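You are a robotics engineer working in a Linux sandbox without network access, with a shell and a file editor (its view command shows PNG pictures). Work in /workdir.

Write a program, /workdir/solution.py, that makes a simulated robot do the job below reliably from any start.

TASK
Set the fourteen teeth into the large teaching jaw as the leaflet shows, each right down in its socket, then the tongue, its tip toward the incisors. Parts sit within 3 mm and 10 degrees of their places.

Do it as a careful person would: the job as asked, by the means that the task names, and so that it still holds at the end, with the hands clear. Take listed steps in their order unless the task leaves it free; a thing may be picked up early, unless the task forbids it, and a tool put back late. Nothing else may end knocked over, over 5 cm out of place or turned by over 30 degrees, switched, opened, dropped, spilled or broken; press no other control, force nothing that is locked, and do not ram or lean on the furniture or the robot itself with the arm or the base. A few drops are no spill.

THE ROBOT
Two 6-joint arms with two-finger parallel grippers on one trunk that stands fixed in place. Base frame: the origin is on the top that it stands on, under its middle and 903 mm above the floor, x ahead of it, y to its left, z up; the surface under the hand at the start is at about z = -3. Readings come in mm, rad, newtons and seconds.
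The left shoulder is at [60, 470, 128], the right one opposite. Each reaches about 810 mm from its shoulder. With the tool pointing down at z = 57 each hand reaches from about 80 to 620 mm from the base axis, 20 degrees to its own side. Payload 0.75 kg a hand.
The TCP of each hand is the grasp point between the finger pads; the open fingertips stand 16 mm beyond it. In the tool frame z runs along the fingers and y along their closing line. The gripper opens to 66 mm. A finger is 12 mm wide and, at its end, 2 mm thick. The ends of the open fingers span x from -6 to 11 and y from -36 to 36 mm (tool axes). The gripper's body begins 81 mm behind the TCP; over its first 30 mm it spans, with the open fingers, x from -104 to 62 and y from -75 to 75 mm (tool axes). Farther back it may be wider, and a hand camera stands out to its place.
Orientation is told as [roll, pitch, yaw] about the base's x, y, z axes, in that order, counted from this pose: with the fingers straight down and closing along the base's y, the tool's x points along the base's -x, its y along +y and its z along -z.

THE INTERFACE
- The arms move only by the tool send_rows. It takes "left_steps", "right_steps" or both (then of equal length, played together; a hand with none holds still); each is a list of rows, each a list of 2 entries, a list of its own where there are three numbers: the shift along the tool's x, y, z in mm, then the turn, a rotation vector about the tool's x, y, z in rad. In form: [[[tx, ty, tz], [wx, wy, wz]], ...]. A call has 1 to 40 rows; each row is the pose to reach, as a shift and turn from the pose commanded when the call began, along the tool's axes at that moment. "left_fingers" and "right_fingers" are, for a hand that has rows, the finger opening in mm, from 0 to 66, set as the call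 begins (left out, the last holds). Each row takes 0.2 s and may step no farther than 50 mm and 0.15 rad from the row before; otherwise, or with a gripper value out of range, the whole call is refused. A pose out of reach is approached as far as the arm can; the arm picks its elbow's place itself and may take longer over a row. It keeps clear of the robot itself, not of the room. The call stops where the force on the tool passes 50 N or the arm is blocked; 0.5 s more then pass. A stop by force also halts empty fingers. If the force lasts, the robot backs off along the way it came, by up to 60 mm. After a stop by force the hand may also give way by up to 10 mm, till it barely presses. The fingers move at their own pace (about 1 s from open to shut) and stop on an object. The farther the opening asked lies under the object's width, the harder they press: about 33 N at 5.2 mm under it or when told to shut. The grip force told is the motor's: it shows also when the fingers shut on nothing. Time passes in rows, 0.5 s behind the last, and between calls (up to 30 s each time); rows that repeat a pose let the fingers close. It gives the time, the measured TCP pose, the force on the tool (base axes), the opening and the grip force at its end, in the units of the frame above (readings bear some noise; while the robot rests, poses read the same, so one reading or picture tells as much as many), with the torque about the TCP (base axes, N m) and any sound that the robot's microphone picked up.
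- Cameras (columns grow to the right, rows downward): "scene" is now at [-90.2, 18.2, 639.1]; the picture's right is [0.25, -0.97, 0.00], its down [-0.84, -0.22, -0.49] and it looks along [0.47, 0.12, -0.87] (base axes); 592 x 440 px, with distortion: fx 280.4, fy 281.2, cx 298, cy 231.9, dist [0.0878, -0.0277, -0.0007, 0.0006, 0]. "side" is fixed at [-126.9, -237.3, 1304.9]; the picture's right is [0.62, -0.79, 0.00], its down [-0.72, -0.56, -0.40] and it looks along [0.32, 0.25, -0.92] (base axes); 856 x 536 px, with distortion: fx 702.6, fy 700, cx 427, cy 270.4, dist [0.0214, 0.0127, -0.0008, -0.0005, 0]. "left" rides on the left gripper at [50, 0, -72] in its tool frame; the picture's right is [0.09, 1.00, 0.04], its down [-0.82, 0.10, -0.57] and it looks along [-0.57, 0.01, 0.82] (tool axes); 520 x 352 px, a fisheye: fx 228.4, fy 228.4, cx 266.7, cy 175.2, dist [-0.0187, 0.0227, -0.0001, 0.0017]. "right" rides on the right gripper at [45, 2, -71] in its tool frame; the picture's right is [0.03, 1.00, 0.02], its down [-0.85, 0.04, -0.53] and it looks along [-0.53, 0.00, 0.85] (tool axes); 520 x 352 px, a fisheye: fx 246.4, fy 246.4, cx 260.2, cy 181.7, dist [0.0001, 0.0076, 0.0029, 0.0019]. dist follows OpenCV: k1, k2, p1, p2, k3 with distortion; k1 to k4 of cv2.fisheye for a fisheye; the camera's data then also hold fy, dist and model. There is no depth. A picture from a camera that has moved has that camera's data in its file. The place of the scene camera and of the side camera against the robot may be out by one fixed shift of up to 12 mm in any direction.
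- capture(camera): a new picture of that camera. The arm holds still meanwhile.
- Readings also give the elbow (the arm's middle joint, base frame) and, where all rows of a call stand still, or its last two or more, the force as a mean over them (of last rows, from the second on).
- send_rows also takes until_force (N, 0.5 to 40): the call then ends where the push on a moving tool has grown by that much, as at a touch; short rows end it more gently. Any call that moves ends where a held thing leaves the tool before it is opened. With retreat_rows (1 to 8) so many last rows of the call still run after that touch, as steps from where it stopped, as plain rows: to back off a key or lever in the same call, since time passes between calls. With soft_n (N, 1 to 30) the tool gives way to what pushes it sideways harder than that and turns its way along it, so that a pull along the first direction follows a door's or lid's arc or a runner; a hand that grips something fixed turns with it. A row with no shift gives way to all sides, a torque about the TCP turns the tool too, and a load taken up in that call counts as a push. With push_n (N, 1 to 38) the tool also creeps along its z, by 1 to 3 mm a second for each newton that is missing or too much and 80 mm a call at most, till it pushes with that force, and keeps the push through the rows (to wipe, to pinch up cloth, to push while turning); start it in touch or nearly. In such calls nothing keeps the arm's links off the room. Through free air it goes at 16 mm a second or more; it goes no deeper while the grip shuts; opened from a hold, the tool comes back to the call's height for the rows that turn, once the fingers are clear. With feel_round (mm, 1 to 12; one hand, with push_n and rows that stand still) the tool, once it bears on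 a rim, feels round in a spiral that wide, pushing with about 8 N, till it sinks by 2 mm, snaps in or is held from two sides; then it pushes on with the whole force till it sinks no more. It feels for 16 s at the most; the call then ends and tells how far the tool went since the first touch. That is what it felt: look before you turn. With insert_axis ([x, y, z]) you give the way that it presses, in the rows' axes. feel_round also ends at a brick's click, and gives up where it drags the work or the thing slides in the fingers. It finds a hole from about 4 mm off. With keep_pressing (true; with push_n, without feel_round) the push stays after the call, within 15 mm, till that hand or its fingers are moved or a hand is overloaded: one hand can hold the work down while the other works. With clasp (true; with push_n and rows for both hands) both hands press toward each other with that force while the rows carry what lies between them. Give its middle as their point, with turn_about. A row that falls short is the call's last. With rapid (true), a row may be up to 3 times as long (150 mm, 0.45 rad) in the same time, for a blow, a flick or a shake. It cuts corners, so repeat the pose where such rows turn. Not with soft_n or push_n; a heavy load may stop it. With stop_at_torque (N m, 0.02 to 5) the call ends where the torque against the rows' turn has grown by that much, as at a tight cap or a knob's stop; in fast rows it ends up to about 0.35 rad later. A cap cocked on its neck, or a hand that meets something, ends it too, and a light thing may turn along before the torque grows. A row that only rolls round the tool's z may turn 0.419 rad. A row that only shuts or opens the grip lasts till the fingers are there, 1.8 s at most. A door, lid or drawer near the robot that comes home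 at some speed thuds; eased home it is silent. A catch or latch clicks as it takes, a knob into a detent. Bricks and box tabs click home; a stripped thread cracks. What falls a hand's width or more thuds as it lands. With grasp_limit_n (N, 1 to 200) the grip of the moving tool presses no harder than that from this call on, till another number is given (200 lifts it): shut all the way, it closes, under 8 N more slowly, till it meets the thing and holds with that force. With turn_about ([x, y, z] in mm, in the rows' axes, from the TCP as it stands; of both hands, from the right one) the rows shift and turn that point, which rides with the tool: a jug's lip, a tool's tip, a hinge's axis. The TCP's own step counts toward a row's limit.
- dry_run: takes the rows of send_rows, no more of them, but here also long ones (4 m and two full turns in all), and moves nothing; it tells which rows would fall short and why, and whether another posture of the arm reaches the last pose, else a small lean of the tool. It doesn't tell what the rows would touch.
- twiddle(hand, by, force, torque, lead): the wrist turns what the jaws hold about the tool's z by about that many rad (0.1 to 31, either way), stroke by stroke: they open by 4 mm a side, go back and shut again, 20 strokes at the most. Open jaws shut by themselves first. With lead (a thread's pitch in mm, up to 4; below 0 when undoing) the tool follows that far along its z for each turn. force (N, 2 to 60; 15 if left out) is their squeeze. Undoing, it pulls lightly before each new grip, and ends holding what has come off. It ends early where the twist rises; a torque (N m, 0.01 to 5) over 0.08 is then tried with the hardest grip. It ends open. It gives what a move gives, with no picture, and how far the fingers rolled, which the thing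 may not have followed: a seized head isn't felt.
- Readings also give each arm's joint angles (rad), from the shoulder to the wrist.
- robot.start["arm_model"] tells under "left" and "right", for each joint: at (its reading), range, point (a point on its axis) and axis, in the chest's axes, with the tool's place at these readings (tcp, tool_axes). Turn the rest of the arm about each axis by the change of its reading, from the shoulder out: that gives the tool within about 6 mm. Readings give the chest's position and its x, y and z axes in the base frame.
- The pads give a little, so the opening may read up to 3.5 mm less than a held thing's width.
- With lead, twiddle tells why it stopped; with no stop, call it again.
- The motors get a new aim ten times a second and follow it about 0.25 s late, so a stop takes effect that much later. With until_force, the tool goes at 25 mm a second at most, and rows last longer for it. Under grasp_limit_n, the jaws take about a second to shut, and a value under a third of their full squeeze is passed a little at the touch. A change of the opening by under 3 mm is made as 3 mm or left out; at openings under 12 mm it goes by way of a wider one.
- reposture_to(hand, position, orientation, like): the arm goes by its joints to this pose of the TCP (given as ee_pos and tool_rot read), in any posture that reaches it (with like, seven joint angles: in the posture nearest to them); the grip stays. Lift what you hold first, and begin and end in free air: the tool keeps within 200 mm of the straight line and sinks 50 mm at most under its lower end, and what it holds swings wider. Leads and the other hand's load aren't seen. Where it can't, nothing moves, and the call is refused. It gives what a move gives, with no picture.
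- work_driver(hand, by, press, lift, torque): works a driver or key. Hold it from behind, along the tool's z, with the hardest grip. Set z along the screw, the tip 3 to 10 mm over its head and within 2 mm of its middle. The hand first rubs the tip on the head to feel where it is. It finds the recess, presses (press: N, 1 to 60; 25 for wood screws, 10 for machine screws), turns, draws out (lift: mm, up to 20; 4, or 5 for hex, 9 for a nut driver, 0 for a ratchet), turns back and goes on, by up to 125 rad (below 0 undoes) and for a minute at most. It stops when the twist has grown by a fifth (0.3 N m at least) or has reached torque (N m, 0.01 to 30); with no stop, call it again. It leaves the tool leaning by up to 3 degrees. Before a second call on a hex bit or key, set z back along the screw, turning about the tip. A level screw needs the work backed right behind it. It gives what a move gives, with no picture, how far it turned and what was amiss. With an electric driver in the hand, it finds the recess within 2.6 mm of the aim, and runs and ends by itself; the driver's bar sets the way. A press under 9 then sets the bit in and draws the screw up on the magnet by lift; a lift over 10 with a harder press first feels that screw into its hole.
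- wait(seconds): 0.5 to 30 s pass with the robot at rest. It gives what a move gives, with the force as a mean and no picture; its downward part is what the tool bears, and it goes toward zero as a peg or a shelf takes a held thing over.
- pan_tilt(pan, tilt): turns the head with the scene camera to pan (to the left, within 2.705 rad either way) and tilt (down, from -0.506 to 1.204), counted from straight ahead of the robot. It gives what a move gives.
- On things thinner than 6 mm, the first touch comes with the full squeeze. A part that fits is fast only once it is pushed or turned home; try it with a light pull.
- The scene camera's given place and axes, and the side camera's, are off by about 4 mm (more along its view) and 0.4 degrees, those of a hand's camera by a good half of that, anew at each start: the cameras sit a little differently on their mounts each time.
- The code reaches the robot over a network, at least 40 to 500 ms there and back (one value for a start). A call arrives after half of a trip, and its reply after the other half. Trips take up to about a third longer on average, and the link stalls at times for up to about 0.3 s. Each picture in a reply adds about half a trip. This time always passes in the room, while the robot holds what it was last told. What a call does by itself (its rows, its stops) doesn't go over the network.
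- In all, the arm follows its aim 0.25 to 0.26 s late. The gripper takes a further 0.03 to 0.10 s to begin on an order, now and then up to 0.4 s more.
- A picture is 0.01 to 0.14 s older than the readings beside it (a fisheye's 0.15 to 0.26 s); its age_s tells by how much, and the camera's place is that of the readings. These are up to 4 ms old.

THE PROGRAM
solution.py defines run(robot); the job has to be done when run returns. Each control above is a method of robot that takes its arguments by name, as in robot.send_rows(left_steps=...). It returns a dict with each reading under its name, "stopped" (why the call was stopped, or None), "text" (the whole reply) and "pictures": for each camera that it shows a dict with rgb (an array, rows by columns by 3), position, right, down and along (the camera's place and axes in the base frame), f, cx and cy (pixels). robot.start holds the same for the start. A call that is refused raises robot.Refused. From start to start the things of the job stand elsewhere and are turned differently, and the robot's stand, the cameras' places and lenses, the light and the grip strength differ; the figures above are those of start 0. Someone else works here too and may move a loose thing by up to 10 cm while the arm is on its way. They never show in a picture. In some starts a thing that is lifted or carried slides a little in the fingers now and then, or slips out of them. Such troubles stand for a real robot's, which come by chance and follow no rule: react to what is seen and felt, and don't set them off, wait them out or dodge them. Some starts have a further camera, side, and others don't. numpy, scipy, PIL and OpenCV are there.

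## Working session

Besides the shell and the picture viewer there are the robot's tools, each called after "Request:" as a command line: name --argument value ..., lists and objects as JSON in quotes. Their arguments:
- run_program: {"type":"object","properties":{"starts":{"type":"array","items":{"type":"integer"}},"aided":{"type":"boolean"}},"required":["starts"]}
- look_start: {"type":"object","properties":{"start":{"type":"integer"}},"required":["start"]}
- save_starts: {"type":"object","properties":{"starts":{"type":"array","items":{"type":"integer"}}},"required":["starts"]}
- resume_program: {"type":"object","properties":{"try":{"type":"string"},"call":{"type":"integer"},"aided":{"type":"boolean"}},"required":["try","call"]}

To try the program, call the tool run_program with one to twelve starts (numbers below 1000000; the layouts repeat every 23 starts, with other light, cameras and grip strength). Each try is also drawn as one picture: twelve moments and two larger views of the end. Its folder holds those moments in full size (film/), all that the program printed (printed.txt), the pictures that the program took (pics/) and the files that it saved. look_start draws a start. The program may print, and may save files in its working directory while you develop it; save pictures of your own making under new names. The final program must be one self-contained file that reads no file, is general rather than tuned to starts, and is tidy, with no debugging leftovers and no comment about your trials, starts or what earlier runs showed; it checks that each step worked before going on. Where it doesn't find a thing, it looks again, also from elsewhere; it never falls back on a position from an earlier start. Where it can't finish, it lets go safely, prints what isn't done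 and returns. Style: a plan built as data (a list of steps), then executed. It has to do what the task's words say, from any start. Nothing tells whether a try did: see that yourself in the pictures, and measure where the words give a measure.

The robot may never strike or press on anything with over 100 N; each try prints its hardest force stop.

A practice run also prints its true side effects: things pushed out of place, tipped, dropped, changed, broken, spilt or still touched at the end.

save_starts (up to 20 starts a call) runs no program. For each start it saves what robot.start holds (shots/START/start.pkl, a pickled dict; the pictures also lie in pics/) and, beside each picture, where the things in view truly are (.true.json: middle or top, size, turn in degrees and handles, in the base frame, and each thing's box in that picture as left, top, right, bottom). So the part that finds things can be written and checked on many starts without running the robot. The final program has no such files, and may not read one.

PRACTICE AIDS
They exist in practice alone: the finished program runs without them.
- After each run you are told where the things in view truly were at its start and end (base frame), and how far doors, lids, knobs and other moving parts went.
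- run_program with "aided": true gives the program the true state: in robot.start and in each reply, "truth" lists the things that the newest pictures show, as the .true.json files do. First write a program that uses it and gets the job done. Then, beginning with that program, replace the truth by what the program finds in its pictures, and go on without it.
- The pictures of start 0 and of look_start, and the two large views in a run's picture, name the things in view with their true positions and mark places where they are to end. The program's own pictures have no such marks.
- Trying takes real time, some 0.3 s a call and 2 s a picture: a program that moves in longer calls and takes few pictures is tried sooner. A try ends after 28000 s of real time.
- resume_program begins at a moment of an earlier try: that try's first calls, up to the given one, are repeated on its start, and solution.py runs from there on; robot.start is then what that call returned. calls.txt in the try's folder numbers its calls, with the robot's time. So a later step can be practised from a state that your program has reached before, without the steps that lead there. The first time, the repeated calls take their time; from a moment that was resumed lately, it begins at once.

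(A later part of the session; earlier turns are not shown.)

```bash
cd /workdir && cat src/e_parts.py src/f_seeing.py src/g_motion.py
```

```text
# --------------------------------------------------------------------------- the parts

RING = 40  # vertices round a piece


def loft(levels, power, cusps=0, depth=0.0, offsets=None):
    """Vertices of a convex piece through rings of (z, half x, half y); cusps wave its top."""
    rings = []
    wave = depth * (0.5 + 0.5 * np.cos(cusps * np.arange(RING) * 2 * np.pi / RING))
    for k, (z, a, b) in enumerate(levels):
        heights = z - wave * max(0, 1 - (len(levels) - 1 - k) / 2)
        rings.append(np.c_[superellipse(a, b, power, RING), heights] + (offsets[k] if offsets else 0))
    return np.vstack(rings)


def tongue_body():
    sections = [(-47.5, 18.5, 7.9, 27.6), (-42.5, 24.2, 11.6, 31.4), (-25.4, 26.6, 12.8, 32.9),
                (0, 25.7, 12.4, 32.2), (20.5, 23.2, 10.8, 30), (34.3, 18.8, 8.6, 27.6),
                (44, 13.1, 6.2, 25.4), (49.8, 3.8, 1.8, 23.1)]
    return loft([s[:3] for s in sections], 3.0, offsets=[Y_AXIS * s[3] for s in sections])[:, [2, 0, 1]]


# Each part is a list of convex pieces, its crown first; z runs up from the root's tip.
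PIECES = {
    "incisor": [loft([(31.2, 6.2, 6.7), (36.1, 7.5, 7), (41, 8.1, 6.5), (47.1, 8.2, 5.1),
                      (52.9, 7.5, 3.4), (56.3, 6.2, 2.3)], 2.85),
                loft([(0, 2.4, 3.3), (31.2, 6.2, 6.5)], 2.85)],
    "canine": [loft([(37.5, 7.9, 8), (43, 9.4, 8.3), (50.7, 10.2, 7.3), (54.9, 9.1, 6.4),
                     (61, 6.4, 4.8), (66.9, 2, 2.5)], 2.8),
               loft([(0, 3.7, 3.8), (37.5, 7.8, 7.7)], 2.8)],
    "premolar": [loft([(32.9, 7.5, 8.4), (37.3, 9.3, 10.3), (43.2, 10.15, 11.4), (49.3, 10.15, 11.3),
                       (53.9, 9, 10.5), (57.4, 7.9, 8.8)], 2.85, 2, 4.6),
                 loft([(0, 3.6, 3.6), (32.9, 7, 8.7)], 2.85)],
    "molar": [loft([(27.7, 10.5, 10), (33.4, 14.25, 13.55), (39.4, 15.75, 14.7), (44.7, 15.35, 14.5),
                    (48.1, 14.2, 13.2), (51, 12.4, 10.8)], 2.9, 4, 4.4)]
    + [loft([(0, 1.4, 5.6), (27.7, 6, 10.4)], 2.9, offsets=[X_AXIS * 4.1 * side, X_AXIS * 5.2 * side])
       for side in (1, -1)],
    "tongue": [tongue_body(), loft([(0, 12, 3.5), (21, 16, 6)], 3.0)],
}
TEETH = ("molar", "premolar", "canine", "incisor")
VERTICES = {kind: np.vstack(pieces) for kind, pieces in PIECES.items()}
PLANES = {kind: ConvexHull(points).equations for kind, points in VERTICES.items()}
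MIDDLES = {kind: UP * pieces[0][:, 2].mean() for kind, pieces in PIECES.items()}


@dataclass(eq=False)
class Part:
    kind: str
    pose: np.ndarray
    match: float = 0.0  # the share of its outline that the last pictures bore out

    @property
    def middle(self):
        """The middle of its crown."""
        return carry(self.pose, MIDDLES[self.kind])

    def points(self):
        return carry(self.pose, VERTICES[self.kind])

    def distance(self, points):
        """About how far points are outside the part's hull."""
        planes = PLANES[self.kind]
        return (carry(inverse(self.pose), points) @ planes[:, :3].T + planes[:, 3]).max(-1)


# -------------------------------------------------------------------- seeing the parts

TINT_AXES = np.array([[1, 0, -1], [0.5, -1, 0.5], [0.3, 0.4, 0.3]], np.float32).T  # warm, pink, light
BARE_TABLE = np.array(list(product(range(-300, 301, 8), range(-200, -140, 8), [TABLE_Z + 1])))


def tint(rgb):
    return np.log(rgb + np.float32(8)) @ TINT_AXES


def in_sight(view, points):
    return view.pick(view.free, view.project(points)) & clear_sight(view, points)


def neutral_tint(views):
    """The tint in which a camera shows the grey table."""
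    colours = [view.pick(view.smooth, view.project(BARE_TABLE[in_sight(view, BARE_TABLE)]))
               for view in views]
    return np.median(tint(np.vstack(colours)), 0)


def paint(view, neutral):
    """Gives a view maps of how much each pixel looks like a tooth and like the tongue."""
    warm, pink, light = np.moveaxis(tint(view.smooth) - neutral, -1, 0)
    rosy = ramp(pink - 0.15 * warm, 0.015, 0.06)
    glare = np.maximum(ramp(light, 0.15, 0.3), ramp(view.smooth.max(-1), 245.0, 252.0))
    view.ivory = np.maximum(ramp(warm, 0.02, 0.1), 0.6 * glare * ramp(warm, -0.14, -0.07)) * (1 - rosy)
    view.yellow = ramp(warm, 0.24, 0.34) * (1 - ramp(pink, -0.02, 0.02))
    view.red = ramp(warm, 0.15, 0.35) * rosy


def free_of(view, parts):
    """Where a view shows neither its own fingers nor these parts."""
    covered = np.zeros(view.free.shape, np.uint8)
    for part in parts:
        if view.local(part.middle)[2] > 10:
            for piece in PIECES[part.kind]:
                fill_hull(covered, view.project(carry(part.pose, piece[::2])), 1)
    return view.free & (cv2.dilate(covered, np.ones((3, 3))) == 0)


def outline(view, part, free):
    """Points, pixels and outward normals along the part's silhouette, where it can be seen."""
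    loops = []
    for piece in PIECES[part.kind]:
        points = carry(part.pose, piece)
        pixels = view.project(points)
        rim = cv2.convexHull(pixels.astype(np.float32), returnPoints=False)[:, 0]
        loop = np.c_[points, pixels][np.r_[rim, rim[0]]]
        length = np.r_[0, np.cumsum(np.linalg.norm(np.diff(loop[:, 3:], axis=0), axis=1))]
        at = np.linspace(0, length[-1], int(np.clip(length[-1] / 2.5, 12, 70)), endpoint=False)
        loop = np.stack([np.interp(at, length, column) for column in loop.T], 1)
        chords = np.roll(loop[:, 3:], -1, 0) - np.roll(loop[:, 3:], 1, 0)
        loops.append(np.c_[loop, unit(chords)[:, ::-1] * [1, -1]])
    kept = []
    for loop in loops:
        seen = view.pick(free, loop[:, 3:5]) & view.pick(free, loop[:, 3:5] + 2 * loop[:, 5:])
        for other in loops:
            if other is not loop:
                beyond = loop[:, 3:5] @ other[:, 5:].T - (other[:, 3:5] * other[:, 5:]).sum(1)
                seen &= beyond.max(1) > 0.7
        kept.append(loop[seen])
    kept = np.vstack(kept)
    return np.split(kept[clear_sight(view, kept[:, :3] + UP)], [3, 5], 1)


def outline_misses(view, part, free, reach):
    """Along the silhouette: slopes by the part's twist, normals, misses in pixels and trust."""
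    points, pixels, normals = outline(view, part, free)
    if len(points) < 6:
        return np.zeros((0, 10))
    offsets, colour, drop = view.profiles(pixels, normals, reach)
    likeness = view.red if part.kind == "tongue" else view.ivory
    inside, outside = (view.pick(likeness, pixels[:, None] + normals[:, None] * (offsets[:, None] + side))
                       for side in (-1.5, 2))
    strength = np.linalg.norm(drop, axis=-1) / (colour.mean(-1) + 40) * inside * (1 - 0.6 * outside)
    misses, strength = strongest_edges(offsets, strength, reach)
    slopes = view.slopes(points, normals) @ part.pose[:3, :3]
    turns = np.cross(carry(inverse(part.pose), points), slopes) / LEVER
    grain = np.hypot(0.87, 0.5 * np.linalg.norm(slopes, axis=1).mean())  # close up, the model's faults show
    return np.c_[slopes / grain, turns / grain, normals, misses / grain, ramp(strength, 0.008, 0.035)]


def spring(pivot, shifts, degrees, axes=np.eye(3)):
    """Stiffness of a twist that moves the pivot by about these mm and degrees along the axes."""
    motion = np.eye(6)
    motion[:3, 3:] = np.cross(np.eye(3), pivot).T / LEVER
    motion = block_diag(axes.T, axes.T) @ motion
    spread = np.r_[np.broadcast_to(shifts, 3), np.radians(np.broadcast_to(degrees, 3)) * LEVER]
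    return motion.T @ np.diag(spread ** -2.0) @ motion


def play_in(in_hand, shifts, degrees):
    """The same for a part that has this pose in the fingers, along the tool's axes."""
    return spring(carry(inverse(in_hand), PAD), shifts, degrees, in_hand[:3, :3].T)


def fit(part, sights, stiffness, reaches):
    """Moves a part till its silhouette matches in the sights, which are views with their masks.

    Gives the share of the silhouette that matches and the number of samples along it.
    """
    start, share, count = part.pose, 0.0, 0
    for reach in reaches:
        tables = [outline_misses(view, part, free, reach) for view, free in sights]
        table = np.vstack(tables + [np.zeros((0, 10))])
        if len(table) < 12:
            return 0.0, 0
        # every picture may also lie a little aside and show its edges a little too wide
        leeway = block_diag(*[np.c_[t[:, 6:8], np.ones(len(t))] for t in tables if len(t)])
        step, _, misses = robust_step(
            np.c_[table[:, :6], leeway], table[:, 8], table[:, 9], reach,
            block_diag(stiffness, np.eye(leeway.shape[1]) * 12),
            np.r_[twist_between(part.pose, start), np.zeros(leeway.shape[1])])
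        part.pose = twisted(part.pose, step[:6])
        share, count = np.mean(table[:, 9] * np.exp(-0.5 * (misses / 0.6) ** 2)), len(table)
    return share, count


def sights_of(place, views, others):
    """The views that show a place from nearby, each with its mask of all other parts."""
    near = [view for view in views
            if np.linalg.norm(view.eye - place) < 400 and in_sight(view, place[None] + 5 * UP)[0]]
    near.sort(key=lambda view: np.linalg.norm(view.eye - place))
    return [(view, free_of(view, others)) for view in near[:7]]


def best_fit(guesses, sights, reaches=(7, 5, 3, 2, 2)):
    """The guess that can be made to match best."""
    for guess in guesses:
        stands = guess.pose[2, 2] > 0.99 and guess.pose[2, 3] < BASE_Z + 1
        leeway = ((10, 10, 2), (1, 1, 60)) if stands else ((10, 10, 10), (20, 20, 30))
        share, count = fit(guess, sights, spring(MIDDLES[guess.kind], *leeway), reaches)
        guess.match = share * count / (count + 15)
    return max(guesses, key=lambda guess: guess.match)


def resting(kind, axes, middle, kit):
    """A part with its middle at this place; if it is upright, it stands on what is under it."""
    origin = middle - axes @ MIDDLES[kind]
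    ground = on_grid(kit.heights, origin)
    if axes[2, 2] > 0.99 and ground <= HOLDER_Z:
        origin[2] = HOLDER_FLOOR_Z if ground == HOLDER_Z else ground
    return Part(kind, frame(axes, origin))


def identify(kinds, axes, middle, sights, kit):
    """The part that matches best of all these kinds, spun any way about the axes' z."""
    spins = np.radians(np.arange(0, 360, 20) if "tongue" in kinds else np.arange(0, 180, 45))
    for _ in range(2):
        part = best_fit([resting(kind, axes @ rot(UP * spin), middle, kit)
                         for kind in kinds for spin in spins], sights)
        axes, middle = part.pose[:3, :3], part.middle
    return part


class Votes:
    """How well the views agree, cell by cell over the table, that a part is there."""

    CORNER, CELL, SHAPE = np.array([-460, -320, -4]), 4, (231, 141, 28)

    def __init__(self, views, evidence, room):
        """evidence gives for a view a map from -1, against, to 1, and NaN where it can't tell."""
        cells = np.indices(self.SHAPE).reshape(3, -1).T * np.float32(self.CELL) + self.CORNER
        likely = np.flatnonzero(cells[:, 2] > on_grid(cv2.dilate(room, np.ones((5, 5))), cells) + 3)
        maps = [evidence(view) for view in views]
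        ayes = sum(view.pick(image, view.project(cells[likely]), np.nan) >= 0
                   for view, image in zip(views, maps))
        likely = likely[ayes > 1]
        cells, total, weights = cells[likely], 0.0, 0.7
        for view, image in zip(views, maps):
            vote = view.pick(image, view.project(cells), np.nan)
            weight = np.minimum(260 ** 2 / ((cells - view.eye) ** 2).sum(1), 1) * ~np.isnan(vote)
            weight[weight > 0] *= clear_sight(view, cells[weight > 0], 9.0)
            total, weights = total + weight * np.nan_to_num(vote), weights + weight
        self.votes = np.full(self.SHAPE, -0.3, np.float32)
        self.votes.flat[likely] = np.maximum(total / weights, -0.3)

    def at(self, points):
        cells = np.moveaxis((points - self.CORNER) / self.CELL, -1, 0)
        return ndimage.map_coordinates(self.votes, cells, order=1, cval=-0.3)

    def peaks(self, size, count):
        """The middles of the best lumps of about that many mm."""
        lumps = ndimage.gaussian_filter(self.votes, size / 3.5 / self.CELL, mode="constant", cval=-0.3)
        cells = np.argwhere((lumps == ndimage.maximum_filter(lumps, 5)) & (lumps > 0.02))
        return cells[np.argsort(-lumps[tuple(cells.T)])[:count]] * float(self.CELL) + self.CORNER

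    def tooth_poses(self, peak):
        """Axes and middles of a tooth that stands, lies or leans through the peak."""
        yield np.eye(3), peak
        body = np.array([(x * r, y * r, z) for x, y in product((-1, 0, 1), repeat=2)
                         for z, r in ((6, 7), (0, 8), (-6, 7), (-14, 5), (-22, 4), (-30, 2))])
        for tilt, count in ((80, 2), (50, 1), (115, 1), (180, 1)):
            turns = [rot(UP * a) @ rot(Y_AXIS * np.radians(tilt)) for a in np.arange(36) * np.pi / 18]
            options = [(axes, peak + axes[:, 2] * along) for axes in turns for along in range(0, 33, 4)]
            for _ in range(count):
                best = max(options, key=lambda option: self.at(carry(frame(*option), body)).sum())
                options = [option for option in options if option[0][:, 2] @ best[0][:, 2] < 0]
                yield best


def find_teeth(views, known, room, backdrops):
    """The teeth in the views besides the known parts; backdrops are cream outlines to look past."""
    def evidence(view):
        cream = np.zeros(view.free.shape, np.uint8)
        for points in backdrops:
            ahead = points[view.local(points)[:, 2] > 10]
            if len(ahead):
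                fill_hull(cream, view.project(ahead), 1)
        vote = np.minimum(np.interp(view.ivory, (0, 0.6, 1), (-1, 0.1, 1)), np.maximum(view.yellow, 1 - cream))
        return np.where(free_of(view, known), vote, np.nan)

    votes, found = Votes(views, evidence, room), []
    for peak in votes.peaks(16, 40):
        if sum(part.kind != "tongue" for part in known + found) >= len(SOCKETS):
            break
        if any(part.distance(peak) < 9 for part in known + found):
            continue
        sights, options = sights_of(peak, views, known + found), []
        for axes, middle in votes.tooth_poses(peak):
            options.append(identify(TEETH, axes, middle, sights, views[0].kit))
            if options[-1].match > 0.68:
                break
        best = max(options, key=lambda part: part.match + 0.04 * (part is options[0]))
        if best.match > 0.52 and len(sights) > 1 and all(p.distance(best.middle) > 7 for p in known + found):
            found.append(best)
    return found


def find_tongue(views, known, room):
    """The tongue, in a list that is empty if the views don't show it."""
    votes = Votes(views, lambda view: np.where(free_of(view, known), 2 * view.red - 1, np.nan), room)
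    kit = views[0].kit
    for peak in votes.peaks(40, 6):
        near = peak + np.array(list(product(range(-60, 61, 4), range(-60, 61, 4), [0])))
        weights = votes.at(near).clip(0)
        middle, sights = weights @ near / weights.sum(), sights_of(peak, views, known)
        for roll in (0, np.pi):
            tongue = identify(["tongue"], rot(X_AXIS * roll), middle, sights, kit)
            if tongue.match < 0.7:
                leanings = [tongue.pose[:3, :3] @ rot(UP * spin) @ rot(axis * lean) for spin in (0, np.pi)
                            for axis in (X_AXIS, Y_AXIS) for lean in (-1.5, -0.8, -0.3, 0.3, 0.8, 1.5)]
                tongue = best_fit([tongue] + [resting("tongue", axes, middle, kit) for axes in leanings],
                                  sights, (12, 9, 7, 5, 3, 2, 2))
            if tongue.match > 0.52:
                return [tongue]
    return []


@dataclass
class Leaflet:
    """The leaflet that leans behind the mat: the middle of its foot, and its turn."""

    x: float = 0.0
    y: float = 138.0
    turn: float = 0.0
    half_width: float = 270.0
    LEAN, LENGTH = 0.54, 310.0

    def points(self, across, up):
        spots = np.array(list(product(across, [0], up)))
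        return spots @ (rot(UP * self.turn) @ rot(-X_AXIS * self.LEAN)).T + [self.x, self.y, TABLE_Z]

    def sheet(self):
        return self.points(np.linspace(-1, 1, 15) * self.half_width, np.linspace(-3, self.LENGTH, 10))


def find_leaflet(views):
    """The leaflet stands where its print looks the same from everywhere, and reaches as far as that."""
    prints = []
    for view in views:
        light = tint(view.rgb)[..., 2]
        detail = cv2.GaussianBlur(light, (0, 0), 2) - cv2.GaussianBlur(light, (0, 0), 6)
        prints.append(np.tanh(detail / 0.05) * cv2.erode(view.free.astype(np.uint8), np.ones((13, 13))))

    def agreement(leaflet, across):
        points = leaflet.points(across, range(15, 200, 5))
        seen = np.array([view.pick(image, view.project(points)) for view, image in zip(views, prints)])
        return (seen.sum(0) ** 2 - (seen ** 2).sum(0)).reshape(len(across), -1).sum(1)

    leaflet = Leaflet(y=165)
    for ys, turns in ((range(-39, 40, 3), (-4, -2, 0, 2, 4)), (range(-2, 3), (-1.4, -0.7, 0, 0.7, 1.4))):
        leaflet = max((Leaflet(0, leaflet.y + y, leaflet.turn + np.radians(turn)) for y in ys for turn in turns),
                      key=lambda option: agreement(option, range(-150, 151, 7)).sum())
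    across = np.arange(-300, 301, 4)
    profile = agreement(leaflet, across)
    middle = across[np.convolve(profile.clip(0, np.median(profile)), np.ones(100), "same").argmax()]
    return Leaflet(*leaflet.points([middle], [0])[0, :2], leaflet.turn, 222.0)


# --------------------------------------------------------------------- obstacles and arms

def raise_to_hull(heights, points):
    """Raises a map of heights to the top of the points' convex hull."""
    low = np.floor(points[:, :2].min(0) - GRID_ORIGIN).astype(int).clip(0)
    high = np.ceil(points[:, :2].max(0) - GRID_ORIGIN).astype(int).clip(0) + 1
    window = heights[low[1]:high[1], low[0]:high[0]]
    cells = np.stack(np.indices(window.shape)[::-1], -1) + low + GRID_ORIGIN
    planes = ConvexHull(points).equations
    level = -(cells @ planes[:, :2].T + planes[:, 3]) / (planes[:, 2] + 1e-9)
    top, bottom = level[..., planes[:, 2] >= 0].min(-1), level[..., planes[:, 2] < 0].max(-1)
    np.maximum(window, np.where(top >= bottom, top, TABLE_Z), out=window, casting="unsafe")


class Obstacles:
    """A map of the heights of all that stands on the table, to keep a hand clear of it."""

    STEPS = np.array([0, 1, 2, 3, 5, 8, 12, 18])

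    def __init__(self, heights, parts=()):
        self.heights = heights.copy()
        for part in parts:
            for piece in PIECES[part.kind]:
                raise_to_hull(self.heights, carry(part.pose, piece))
        discs = (cv2.getStructuringElement(cv2.MORPH_ELLIPSE, (2 * r + 1,) * 2) for r in self.STEPS)
        self.ceilings = np.stack([cv2.dilate(self.heights, disc) + np.float32(r)
                                  for r, disc in zip(self.STEPS, discs)], -1)

    def clearance(self, points):
        """The least room round the points, in steps up to 18 mm; -1 if one is inside something."""
        free = (points[..., 2:] > on_grid(self.ceilings, points)).reshape(-1, len(self.STEPS))
        return np.r_[-1, self.STEPS][free.all(0).sum()]


def way_out(tool):
    """The way up that keeps a part between the open fingers."""
    return unit(UP - tool[:3, 1] * tool[2, 1])


class Arm:
    """Moves one hand to poses of the kit's frame, making up for sag and friction."""

    SAG = np.array([0, 22, 10, 8, 8, 0]) / 1000
    DRAG = np.array([3.8, -5, 8, 2, 1.5, 5.5]) / 1000
    LOAD_DRAG = np.array([0, 22, 0, 3.5, 4, 0]) / 1000
    PARKED = np.array([0.1, -0.55, 1.85, 0, 1.65, 0])

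    def __init__(self, robot, hand):
        self.robot, self.hand, self.reply = robot, hand, robot.start
        self.calibration = None
        self.aim = read_pose(self.reply, hand)  # the pose last commanded
        self.aim_known = False
        self.sense = np.zeros(6)  # the way that each joint turned last
        self.learned_lag = np.zeros((2, 6))
        self.bias = np.eye(4)  # what the last picture added to the calibration
        self.load = None  # the part that it holds
        self.in_hand = np.eye(4)  # that part's pose in the tool frame

    @property
    def q(self):
        return joints_for(self.hand, read_pose(self.reply, self.hand))

    @property
    def opening(self):
        return self.reply[self.hand + "_width"]

    @property
    def tool(self):
        return self.bias @ self.calibration.tool(self.hand, self.q)

    def joints(self, tool):
        return self.calibration.joints(self.hand, inverse(self.bias) @ tool)

    def lag(self, q):
        load = gravity_load(q)
        backward, onward = self.learned_lag
        drag = self.DRAG + self.LOAD_DRAG * abs(load) + (backward - onward) / 2
        return self.SAG * load + (backward + onward) / 2 - self.sense * drag

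    def send(self, aims, fingers=None, **options):
        """Plays commanded poses; False if the robot stopped on the way."""
        poses = [self.aim]
        for aim in aims:
            step = twist_between(poses[-1], aim)
            rows = int(max(np.linalg.norm(step[:3]) / 48, np.linalg.norm(step[3:]) / LEVER / 0.145)) + 1
            poses += [blend(poses[-1], aim, (k + 1) / rows) for k in range(rows)]
        if fingers is not None:
            options[self.hand + "_fingers"] = float(np.clip(fingers, 0, OPEN))
        for first in range(1, len(poses), 40):
            batch = poses[first:first + 40]
            steps = [twist_between(self.aim, pose) for pose in batch]
            options[self.hand + "_steps"] = [[s[:3].tolist(), (s[3:] / LEVER).tolist()] for s in steps]
            self.reply = self.robot.send_rows(**options)
            self.aim = batch[-1]
            if self.reply["stopped"] or abs(self.q - joints_for(self.hand, self.aim)).max() > 0.16:
                self.aim, self.aim_known = forward(self.hand, self.q - self.lag(self.q)), False
                return False
        return True

    def follow(self, path, fingers=None, in_air=True, **options):
        """Takes the joints through a path, one row for each entry."""
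        anchor, aims, turned = self.q, [], np.zeros(6, bool)
        for q in path:
            moves = abs(q - anchor) > 0.0015
            self.sense = np.where(moves, np.sign(q - anchor), self.sense)
            anchor, turned = np.where(moves, q, anchor), turned | moves
            aims.append(forward(self.hand, q - self.lag(q)))
        done = self.send(aims, fingers, **options)
        if done and in_air:
            miss = np.clip(self.q - path[-1], -0.012, 0.012)
            self.learned_lag[(self.sense > 0) * 1, np.arange(6)] += 0.35 * miss * turned
        return done

    def anchor(self):
        """In free air, makes the commanded pose known again."""
        if not self.aim_known:
            aim = forward(self.hand, self.q - self.lag(self.q))
            angles = Rotation.from_matrix(aim[:3, :3] @ TOOL_DOWN).as_euler("xyz")
            try:
                self.reply = self.robot.reposture_to(
                    hand=self.hand, position=aim[:3, 3].tolist(), orientation=angles.tolist(),
                    like=self.reply[self.hand + "_joint angles"])
            except self.robot.Refused:
                return
            self.aim, self.aim_known = aim, True

    def sweep(self, waypoints):
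        """A path from here through joint waypoints, easing in and out."""
        knots = np.array([self.q, *waypoints])
        rows = np.r_[0, np.cumsum(np.linalg.norm(np.diff(knots, axis=0) * [15, 15, 11, 6, 8, 7], axis=1))]
        at = rows[-1] * (1 - np.cos(np.linspace(0, np.pi, int(rows[-1] * 1.2) + 3)[1:])) / 2
        return np.stack([np.interp(at, rows, column) for column in knots.T], 1)

    def glide(self, goal, pace=10.0, fingers=None, **options):
        """Moves the tool in a straight line, at about pace mm a row."""
        start = self.tool
        rows = int(np.linalg.norm(twist_between(start, goal)) / pace) + 1
        path = [self.joints(blend(start, goal, (k + 1) / rows)) for k in range(rows)]
        return self.follow(path + path[-1:], fingers, **options)

    def miss(self, goal, point=FINGERTIP):
        return np.linalg.norm(carry(self.tool, point) - carry(goal, point))

    def settle(self, goal, tolerance, point=FINGERTIP):
        """Corrects the tool's pose till a point of it is close enough to the goal's."""
        for _ in range(7):
            if self.miss(goal, point) <= tolerance or not self.glide(goal):
                break
        return self.miss(goal, point)

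    def set_fingers(self, opening, **options):
        """Moving fingers shake the joints loose, so first the arm stops pulling against their friction."""
        self.sense = np.zeros(6)
        self.send([forward(self.hand, self.q - self.lag(self.q))])
        return self.send([self.aim] * 4, opening, **options)

    def back_out(self, height=40):
        self.glide(shifted(self.tool, way_out(self.tool) * height), 8)

    def still_holds(self):
        if self.load and self.reply.get("stopped"):
            self.reply = self.robot.wait(seconds=1.5)
        if self.opening < 2.5:
            self.load = None
        return self.load is not None

    def tool_for(self, pose, height=0.0):
        """The tool's pose that has the held part so high over this pose."""
        return shifted(pose, UP * height) @ inverse(self.in_hand)
```

```bash
cd /workdir && cat src/h_bench.py src/i_planner.py
```

```text
# ------------------------------------------------------------------------ the workbench

# the two scrub tops beside the mat: x range and height
CLOTHS = [((325, 540), 38.0), ((-540, -365), 75.0), ((-540, -430), 145.0)]
# target x and y, azimuth and elevation of the camera in degrees, and distance, for the right hand
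SURVEY = [(60, -10, -60, 70, 310), (50, -130, -10, 62, 270), (210, -110, -100, 58, 270),
          (230, -30, -10, 54, 280), (220, -60, 80, 75, 280), (240, 20, 170, 72, 280),
          (210, 100, -90, 72, 270), (40, 120, 0, 64, 270)]
OUTSKIRTS = [(80, -260, 20, 65, 290), (200, -250, 120, 65, 290), (360, -160, 150, 62, 290),
             (400, 0, 200, 62, 290), (380, 140, -110, 68, 290), (150, 150, -40, 80, 250),
             (0, 20, 30, 80, 240)]
ROUND_THE_JAW = [(0, -40, -70, 50, 210), (50, 10, -10, 55, 210), (0, -20, 50, 68, 210)]
SIGHT_TILT = 18.0  # between the tool's z and the clearest line of sight of its camera
SEAT_Z = {"incisor": 27.7, "canine": 20.8, "premolar": 25.2, "molar": 28.7, "tongue": 17.7}


def tool_axes(azimuth, tilt):
    """Fingers down and the camera toward the azimuth, then the tips swung away from it."""
    return rot(UP * (azimuth + np.pi)) @ rot(-Y_AXIS * tilt) @ TOOL_DOWN


@dataclass(eq=False)
class Seat:
    """Where a part is to end."""

    name: str
    kind: str
    in_jaw: np.ndarray

    def poses(self, kit):
        spins = (0,) if self.kind == "tongue" else (0, np.pi)
        return [kit.jaw @ self.in_jaw @ frame(rot(UP * spin)) for spin in spins]

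    def holds(self, part, kit):
        return part.kind == self.kind and any(
            np.linalg.norm(part.middle - carry(pose, MIDDLES[part.kind])) < 2.4
            and np.linalg.norm(rotvec(pose[:3, :3].T @ part.pose[:3, :3])) < np.radians(8)
            for pose in self.poses(kit))


SEATS = [Seat(f"{'right' if x > 0 else 'left'} {kind} in socket {7 - k // 2} from the front", kind,
              frame(rot(UP * turn), (x, y, SEAT_Z[kind])))
         for k, (kind, x, y, turn, _, _) in enumerate(SOCKETS)]
SEATS.append(Seat("tongue", "tongue", frame(rot(-UP * np.pi / 2), (*POST[:2], SEAT_Z["tongue"]))))


class Bench:
    """The robot and all that it knows about the table."""

    def __init__(self, robot):
        self.robot = robot
        self.arms = {hand: Arm(robot, hand) for hand in SIDE}
        self.calibration = None
        self.kit = Kit()
        self.leaflet = Leaflet()
        self.parts = []
        self.findable = len(SEATS)  # how many parts are worth looking for
        self.neutral = {}  # for a hand, the table's tint in its camera
        self.solid = self.room = self.kit.heights

    def open_seats(self, kinds=tuple(PIECES)):
        return [seat for seat in SEATS
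                if seat.kind in kinds and not any(seat.holds(part, self.kit) for part in self.parts)]

    def loose_parts(self):
        return [part for part in self.parts if not any(seat.holds(part, self.kit) for seat in SEATS)]

    def besides(self, *parts):
        return [other for other in self.parts if other not in parts]

    def map_room(self):
        """Maps the heights of the kit, the leaflet and the robot's feet, and of these with the cloths."""
        y, x = np.indices(GRID_SHAPE) + GRID_ORIGIN[::-1, None, None]
        self.solid, sheet = self.kit.heights.copy(), self.leaflet.sheet()
        raise_to_hull(self.solid, np.vstack([sheet, sheet * [1, 1, 0] + [0, 30, 2 * TABLE_Z]]))
        for foot, radius, top in ((np.zeros(3), 55, 700), (shoulder("left"), 95, 160),
                                  (shoulder("right"), 95, 160)):
            centre = self.calibration.to_kit(frame(origin=foot))[:2, 3]
            self.solid[np.hypot(x - centre[0], y - centre[1]) < radius] = top
        cloths = np.full_like(self.solid, TABLE_Z)
        for (low, high), top in CLOTHS:
            cloths[(x >= low) & (x <= high) & (y > -170) & (y < 190)] = top
        for part in self.parts:  # where a part is seen, the cloth is under it
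            beyond = (np.hypot(x - part.middle[0], y - part.middle[1]) - 35).clip(0)
            np.minimum(cloths, part.middle[2] - 12 + beyond, out=cloths, casting="unsafe")
        self.room = np.maximum(self.solid, cloths)

    def obstacles(self, without=None):
        return Obstacles(self.room, self.besides(without, *(arm.load for arm in self.arms.values())))

    def hand_points(self, arm, opening):
        points = np.vstack([finger_points(opening), BODY_POINTS]) / self.calibration.scale
        return np.vstack([points, carry(arm.in_hand, VERTICES[arm.load.kind][::3])]) if arm.load else points

    def above(self, arm, tool, opening):
        """Joint angles over a pose of the tool, just high enough to be clear of everything."""
        obstacles, points = self.obstacles(), self.hand_points(arm, opening)
        q = self.calibration.joints(arm.hand, tool)
        for _ in range(15):
            if obstacles.clearance(carry(self.calibration.tool(arm.hand, q), points)) < 12:
                q[1] -= 0.015
        return q

    def travel(self, arm, goal, fingers=None):
        """Takes a hand through the air to joint angles, the other one out of its way."""
        for other in self.arms.values():
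            if other is not arm and abs(other.q - Arm.PARKED).max() > 0.2:
                self.fly(other, Arm.PARKED)
        return self.fly(arm, goal, fingers)

    def fly(self, arm, goal, fingers=None):
        arm.anchor()
        arm.bias = np.eye(4)
        obstacles = self.obstacles()
        points = self.hand_points(arm, max(arm.opening, fingers or 0))

        def tightness(path):
            return sum((18 - obstacles.clearance(carry(self.calibration.tool(arm.hand, q), points))) ** 2
                       for q in np.vstack([path, (path[1:] + path[:-1]) / 2]))

        raised = [np.array([0, -lift, 0, 0, 0, 0]) for lift in (0, 0.08, 0.16, 0.28, 0.45)]
        return arm.follow(min((arm.sweep([arm.q + lift, goal + lift, goal]) for lift in raised), key=tightness),
                          fingers)

    def look(self, arm):
        """Takes a picture with a hand's camera and finds out exactly where it was taken from."""
        hand, calibration, kit = arm.hand, self.calibration, self.kit
        view = View(self.robot.capture(camera=hand)["pictures"][hand], kit)
        view.pose = calibration.camera(hand, arm.q)
        mask_hand(view, inverse(calibration.mounts[hand]), arm.opening)
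        for holder in filter(lambda holder: holder.load, self.arms.values()):
            holder.load.pose = holder.tool @ holder.in_hand
            if holder is not arm:
                tool = inverse(view.pose) @ holder.tool
                mask_hand(view, frame(tool[:3, :3], tool[:3, 3] * calibration.scale), holder.opening, BODY)
        free = free_of(view, self.parts)
        doubt = calibration.doubt(hand, arm.q)
        if doubt > 0.8:
            search_turns(view, seen_edges(view, kit.edges, free), min(8.0, 2 * doubt))
        information, share = align(view, lambda: seen_edges(view, kit.edges, free),
                                   (8, 5, 3, 2, 2) if doubt > 0.8 else (4, 2, 2))
        if share > 0.45:
            calibration.learn(hand, arm.q, view.pose, information)
        view.hand, view.q, view.measured = hand, arm.q, (view.pose, information * (share > 0.45))
        view.pose = calibration.fuse(hand, arm.q, *view.measured)
        arm.bias = view.pose @ inverse(calibration.camera(hand, arm.q))
        if hand in self.neutral:
            paint(view, self.neutral[hand])
            misses, trust = edge_misses(view, seen_edges(view, kit.jaw_edges, free), 2)
            if len(misses) >= 50 and np.mean(trust * (abs(misses) < 1)) < 0.45:
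                note("jaw moved?", share, np.mean(trust * (abs(misses) < 1)), len(misses))
                kit.jaw_known = False
        return view

    def vantage(self, arms, target, azimuth, elevation, distance):
        """An arm and its joint angles for a look at the target, as nearly as asked as can be."""
        obstacles = self.obstacles()
        changes = product(range(-180, 180, 15), (0, -8, 8, -16, 16, -24, -32), (0, 40))
        for turn, rise, back in sorted(changes, key=lambda c: abs(c[0]) / 3 + abs(c[1]) + c[2] / 2):
            axes = tool_axes(np.radians(azimuth + turn), np.radians(90 - SIGHT_TILT - elevation - rise))
            eye = target - (distance + back) * axes @ rot(-Y_AXIS * np.radians(SIGHT_TILT))[:, 2]
            for arm in arms:
                tool = frame(axes, eye - axes @ self.calibration.mount(arm.hand)[:3, 3])
                q = self.calibration.joints(arm.hand, tool)
                if joint_margin(q) > 0.03 and obstacles.clearance(carry(tool, self.hand_points(arm, OPEN))) >= 18:
                    return arm, q
        return None, None

    def look_at(self, arms, target, azimuths, elevation, distance):
        """Views of a target from these directions, as far as one of the arms gets there."""
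        views = []
        for azimuth in azimuths:
            arm, q = self.vantage(arms, np.asarray(target, float), azimuth, elevation, distance)
            if arm:
                self.travel(arm, q, None if arm.load else OPEN)
                views.append(self.look(arm))
        return views

    def tour(self, stops, turn=0, origin=frame(origin=25 * UP)):
        """Views from the stops and from their mirror images; turn shifts their directions."""
        return [view for hand in ("right", "left") for x, y, azimuth, elevation, distance in stops
                for view in self.look_at([self.arms[hand]], carry(origin, (SIDE[hand] * x, y, 0)),
                                         [90 + SIDE[hand] * (azimuth - 90) + turn], elevation, distance)]

    def find_kit(self):
        """Parks the arms and finds the kit with the head's camera."""
        mounts = {}
        for hand, arm in self.arms.items():
            mounts[hand] = measure_mount(self.robot.start, self.robot.start["pictures"][hand], hand)
            arm.anchor()
            arm.follow(arm.sweep([arm.q + [0, -0.2, 0, 0, 0, 0], Arm.PARKED]), OPEN)
        ahead = frame(rot(-UP * np.pi / 2), (350, 0, 0))
        for pan, tilt in ((0, 1.0), (0.25, 0.9), (-0.25, 0.9)):
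            self.robot.pan_tilt(pan=pan, tilt=tilt)
            view = View(self.robot.capture(camera="scene")["pictures"]["scene"], self.kit)
            view.pose = inverse(ahead) @ view.pose
            motion, match = search_plane(view, seen_edges(view, self.kit.edges, view.free), 210, 7)
            if match > 0.17:
                self.calibration = Calibration(ahead @ motion, mounts)
                for arm in self.arms.values():
                    arm.calibration = self.calibration
                self.map_room()
                return True
        return False

    def find_jaw(self, arms):
        """Measures the jaw's place against the mat; gives the motion that it has made."""
        kit, before = self.kit, self.kit.jaw
        kit.jaw_known = False
        riders = self.besides(*self.loose_parts())
        views = self.look_at(arms, carry(before, 30 * UP), (-140, -40), 75, 320)
        best = (0.4, before)
        for searched in [None] + views:
            kit.place_jaw(before)
            if searched:
                kit.place_jaw(search_plane(searched, seen_edges(searched, kit.jaw_edges, free_of(searched, riders)),
                                           111, 3)[0] @ before)
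            moved = [Part(part.kind, kit.jaw @ inverse(before) @ part.pose) for part in riders]
            match = fit_jaw(kit, [(view, free_of(view, moved + self.besides(*riders))) for view in views])
            note("jaw", match, kit.jaw)
            best = max(best, (match, kit.jaw), key=lambda option: option[0])
            if match > 0.65:
                break
        kit.place_jaw(best[1])
        kit.jaw_known, motion = True, kit.jaw @ inverse(before)
        for part in riders:
            part.pose = motion @ part.pose
        self.map_room()
        return motion

    def survey(self):
        """Calibrates the arms and finds the leaflet and the parts."""
        views = self.tour(SURVEY)
        for hand in SIDE:
            self.neutral[hand] = neutral_tint([view for view in views if view.hand == hand])
        for view in views:
            view.pose = self.calibration.fuse(view.hand, view.q, *view.measured)
            paint(view, self.neutral[view.hand])
        self.leaflet = find_leaflet(views)
        self.map_room()
        self.complete_stock(views)
        return bool(self.parts)

    def confirm(self, part, views, shifts=(1.5, 1.5, 0.4), degrees=2.0):
        """Refines a part's pose; False if the views show that it isn't there."""
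        seen = Part(part.kind, part.pose)
        sights = sights_of(part.middle, views, self.besides(part))
        share, count = fit(seen, sights, spring(MIDDLES[part.kind], shifts, degrees, part.pose[:3, :3].T),
                           (7, 5, 3, 2, 2))
        moved = np.linalg.norm(seen.middle - part.middle)
        note("confirm", part.kind, len(sights), share, count, moved)
        if share > 0.4 and moved < 3.5 or share > 0.62 and count > 30:
            part.pose = seen.pose
            return True
        return count < 20

    def take_stock(self, views):
        """Forgets the parts that the views show to be gone, and adds those that they show anew."""
        self.parts = [part for part in self.parts if self.confirm(part, views)]
        for seat in self.open_seats() if len(self.parts) < len(SEATS) else ():
            part = Part(seat.kind, seat.poses(self.kit)[0])
            if all(other.distance(part.middle) > 2 for other in self.parts):
                share, count = fit(part, sights_of(part.middle, views, self.parts),
                                   spring(MIDDLES[part.kind], 0.5, 2), (3, 2, 2))
                if share > 0.55 and count > 30:
                    self.parts.append(part)
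        if not any(part.kind == "tongue" for part in self.parts):
            self.parts += find_tongue(views, self.parts, self.solid)
        if sum(part.kind in TEETH for part in self.parts) < len(SOCKETS):
            jaw_base = carry(self.kit.jaw, [[*corner * 1.02, z] for corner in JAW_BASE for z in (0, BASE_Z)])
            self.parts += find_teeth(views, self.parts, self.solid, [self.leaflet.sheet(), jaw_base])
        self.map_room()
        note("stock", len(views), len(self.parts), *self.parts)

    def complete_stock(self, views):
        """Takes stock, with more and more pictures as long as parts are missing."""
        if not self.kit.jaw_known:
            self.find_jaw(self.arms.values())
        self.take_stock(views)
        for stops, turn in ((SURVEY, 40), (OUTSKIRTS, 0), (SURVEY, -70)):
            if len(self.parts) < self.findable:
                views = views + self.tour(stops, turn)
                self.take_stock(views)
        self.findable = len(self.parts)

    def search(self, arm, place):
        """Takes stock round a place where something wasn't as expected."""
        arms = sorted(self.arms.values(), key=lambda other: other is not arm)
        self.complete_stock(self.look_at(arms, (*place[:2], 25), (-90, -10, 90, 190), 60, 240))


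# ---------------------------------------------------------------------- choosing a move

# bare spots of the table where a part can be laid down to be taken anew
SPOTS = np.array([(x, -190) for x in range(-240, 241, 60)])


@dataclass(eq=False)
class Place:
    """A pose in which a part can be left, and how deep it is then sunk into a hole."""

    sort: str  # seat, holder or table
    pose: np.ndarray
    depth: float = 0.0


def seat_places(seats, kit):
    return [Place("seat", pose, (POST_Z if seat.kind == "tongue" else RIM_Z) - pose[2, 3])
            for seat in seats for pose in seat.poses(kit)]


def holder_places(part):
    turns = np.radians(range(0, 360, 180 if part.kind == "tongue" else 90))
    return [Place("holder", frame(rot(UP * turn), (x, y, HOLDER_FLOOR_Z)), HOLDER_Z - HOLDER_FLOOR_Z)
            for kind, x, y in HOLDERS if kind == part.kind for turn in turns]


def table_places(part):
    """A tooth lies there on its lower side. The tongue stands on its peg, or is left to tip onto it."""
    if part.kind == "tongue":
        leanings = [np.eye(3)] if part.pose[2, 2] > -0.3 else [rot(Y_AXIS * lean) for lean in (-1.25, 1.25)]
    else:
        uppers = [unit(np.r_[part.pose[2, :2], 0])] if abs(part.pose[2, 2]) < 0.95 else [
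            X_AXIS, -X_AXIS, Y_AXIS, -Y_AXIS]
        leanings = [rot(np.cross(upper, UP) * np.radians(76 if part.kind == "molar" else 82)) for upper in uppers]
    turned = [rot(UP * turn) @ axes for axes in leanings for turn in np.radians(range(0, 360, 45))]
    return [Place("table", frame(axes, (*(spot - axes[:2, 2] * 30), TABLE_Z + 1.5 - min(VERTICES[part.kind] @ axes[2]))))
            for spot in SPOTS for axes in turned]


@dataclass(eq=False)
class Grip:
    hand: str
    tool: np.ndarray  # in the part's frame
    width: float
    cost: float = 0.0
    square: bool = True  # flat on two sides, so that the part's turn in it is certain
    gap: float = 4.0  # between each finger and the part as the hand comes down


def pinch(kind, axes):
    """The tool's pose with these axes where it pinches a crown, and the width between the pads."""
    crown = PIECES[kind][0] @ axes
    weights = [np.exp((side * crown[:, 1] - (side * crown[:, 1]).max()) / 0.4) for side in (1, -1)]
    touches = np.array([weight @ crown / weight.sum() for weight in weights])
    if kind == "tongue":
        touches += np.outer(-8 - touches @ axes[0], axes[0])
    point = np.r_[touches[:, :2].mean(0), touches[:, 2].max()]
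    return frame(axes, axes @ (point - PAD)), np.ptp(crown[:, 1])


def crown_grips(part):
    if part.kind == "tongue":
        ways = product((0, 180), range(-60, 61, 10), (0, -20, 20, -40, 40))
    else:
        spins = [0, 90, 180, 270]
        if part.pose[2, 2] < 0.95:
            level = np.degrees(np.arctan2(part.pose[2, 1], part.pose[2, 0]))
            spins += [level, level + 180]
        ways = product(spins, range(-120, 121, 10), [0])
    grips = []
    for spin, tilt, lean in ways:
        tool, width = pinch(part.kind, rot(X_AXIS * np.radians(lean)) @ tool_axes(*np.radians([spin, tilt])))
        cost = ((tilt - 8) / 35) ** 2 + (lean / 15) ** 2 + 0.4 * (spin % 180 == 90)
        grips += [Grip(hand, tool, width, min(cost, 2 + cost / 4), spin % 90 == 0) for hand in SIDE]
    return grips


def rough_grips(part):
    """Grips from all sides and anywhere along a part, good only to get it out of a tight spot."""
    rings = [piece.reshape(-1, RING, 3) for piece in PIECES[part.kind]]
    skin = np.vstack([np.linspace(a, b, int(abs(a - b).max() / 2) + 1).reshape(-1, 3)
                      for piece in rings for a, b in zip(piece, piece[1:])])
    length = X_AXIS if part.kind == "tongue" else UP
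    turns = (tool_axes(*np.radians(way)) for way in product(range(0, 360, 15), range(-180, 180, 15)))
    grips = []
    for axes in filter(lambda axes: part.pose[2, :3] @ axes[:, 2] < -0.6, turns):
        for along, shallow in product(range(-32, 9, 5), (0, 3)):
            tool = frame(axes, MIDDLES[part.kind] + length * along - axes @ (PAD + shallow * UP))
            x, y, z = carry(inverse(tool), skin).T
            outside = np.maximum(z - FINGERTIP[2], abs(x - PAD[0]) - 5 + 0.28 * (z - FINGERTIP[2]))
            pinched = y[(outside < 0) & (z > 4)]
            if len(pinched) < 10 or np.ptp(pinched) > OPEN - 9:
                continue
            taper = np.ptp(y[outside < 3]) - np.ptp(pinched)
            middle = (pinched.min() + pinched.max()) / 2
            grips += [Grip(hand, shifted(tool, axes[:, 1] * (middle + aside)), np.ptp(pinched),
                           2 * taper + shallow + abs(aside) + abs(along) / 15, False, 2.5)
                      for aside in (0, -2, 2) for hand in SIDE if taper < 1.5]
    return grips


@dataclass(eq=False)
class Move:
    part: Part
    grip: Grip
    place: Place
    cost: float


class Planner:
    """Finds the next move on a part's best route to one of the goals.

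    A route may lead by way of holders or of the bare table, to change the hand or the grip.
    """

    RELAY_COST = 3.0

    def __init__(self, bench, part, grips, held=None):
        """held is the grip in which the part already is, if any."""
        self.part, self.calibration = part, bench.calibration
        self.others = bench.besides(part)
        self.obstacles = bench.obstacles(without=part)
        self.grips = np.array(grips + [held] * bool(held))
        self.taking = np.where(self.grips == held, 0, np.inf) if held else self.strains(part.pose)
        # for each grip: the cost from holding the part in it on, and where to leave it first
        self.onward = np.full(len(self.grips), np.inf)
        self.first = np.full(len(self.grips), None)
        self.relays = []

    def narrow(self, count):
        """Keeps only so many of the grips, of all sorts that can be taken."""
        order = np.argsort(self.taking)[:np.isfinite(self.taking).sum() + 1]
        kept = order[np.unique((np.linspace(0, 1, count) ** 2 * (len(order) - 1)).astype(int))]
        self.grips, self.taking, self.onward, self.first = (
            column[kept] for column in (self.grips, self.taking, self.onward, self.first))

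    def offer(self, place, costs):
        self.first[costs < self.onward] = place
        self.onward = np.minimum(costs, self.onward)

    def vacant(self, place):
        points = carry(place.pose, VERTICES[self.part.kind][::4])
        if place.sort == "table":
            return self.obstacles.clearance(points + 12.5 * UP) >= 12
        return all(other.distance(points + lift * UP).min() > -1.5 for other in self.others for lift in (0, 20, 40))

    def strain(self, grip, pose, gap):
        """How awkward a grip is at a pose, with the fingers opened by a gap on each side."""
        tool, scale = pose @ grip.tool, self.calibration.scale
        if tool[2, 2] > -0.2 or abs(tool[2, 1]) > 0.72:
            return np.inf
        margin = min(joint_margin(self.calibration.joints(grip.hand, shifted(tool, UP * lift)))
                     for lift in (0, 42))
        if margin < 0.03:
            return np.inf
        fingers = np.vstack([finger_points(grip.width * scale + extra) for extra in (0, 2 * gap)])
        finger_room = self.obstacles.clearance(carry(tool, fingers / scale))
        body_room = self.obstacles.clearance(carry(tool, BODY_POINTS / scale))
        if finger_room < 0 or body_room < 5:
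            return np.inf
        return 3 / (finger_room + 0.7) + 15 / body_room + 0.15 / margin

    def strains(self, pose, gap=None):
        return np.array([self.strain(grip, pose, gap or grip.gap) + grip.cost / 2 for grip in self.grips])

    def aim_at(self, goals):
        for place in filter(self.vacant, goals):
            crooked = [np.inf if place.depth and not grip.square else 0 for grip in self.grips]
            self.offer(place, self.strains(shifted(place.pose, 3 * UP), 2.5) + crooked)

    def allow(self, places):
        """Lets routes also lead by way of these places."""
        self.relays += [(place, self.strains(place.pose)) for place in filter(self.vacant, places)]
        crooked = np.array([0 if grip.square else np.inf for grip in self.grips])
        for place, strains in self.relays * 2:
            leaving = strains + crooked if place.depth else strains
            self.offer(place, leaving + self.RELAY_COST + (strains + self.onward).min())

    def best_move(self, whims=0.0):
        costs = self.taking + self.onward + whims
        return Move(self.part, self.grips[costs.argmin()], self.first[costs.argmin()], costs.min())
```

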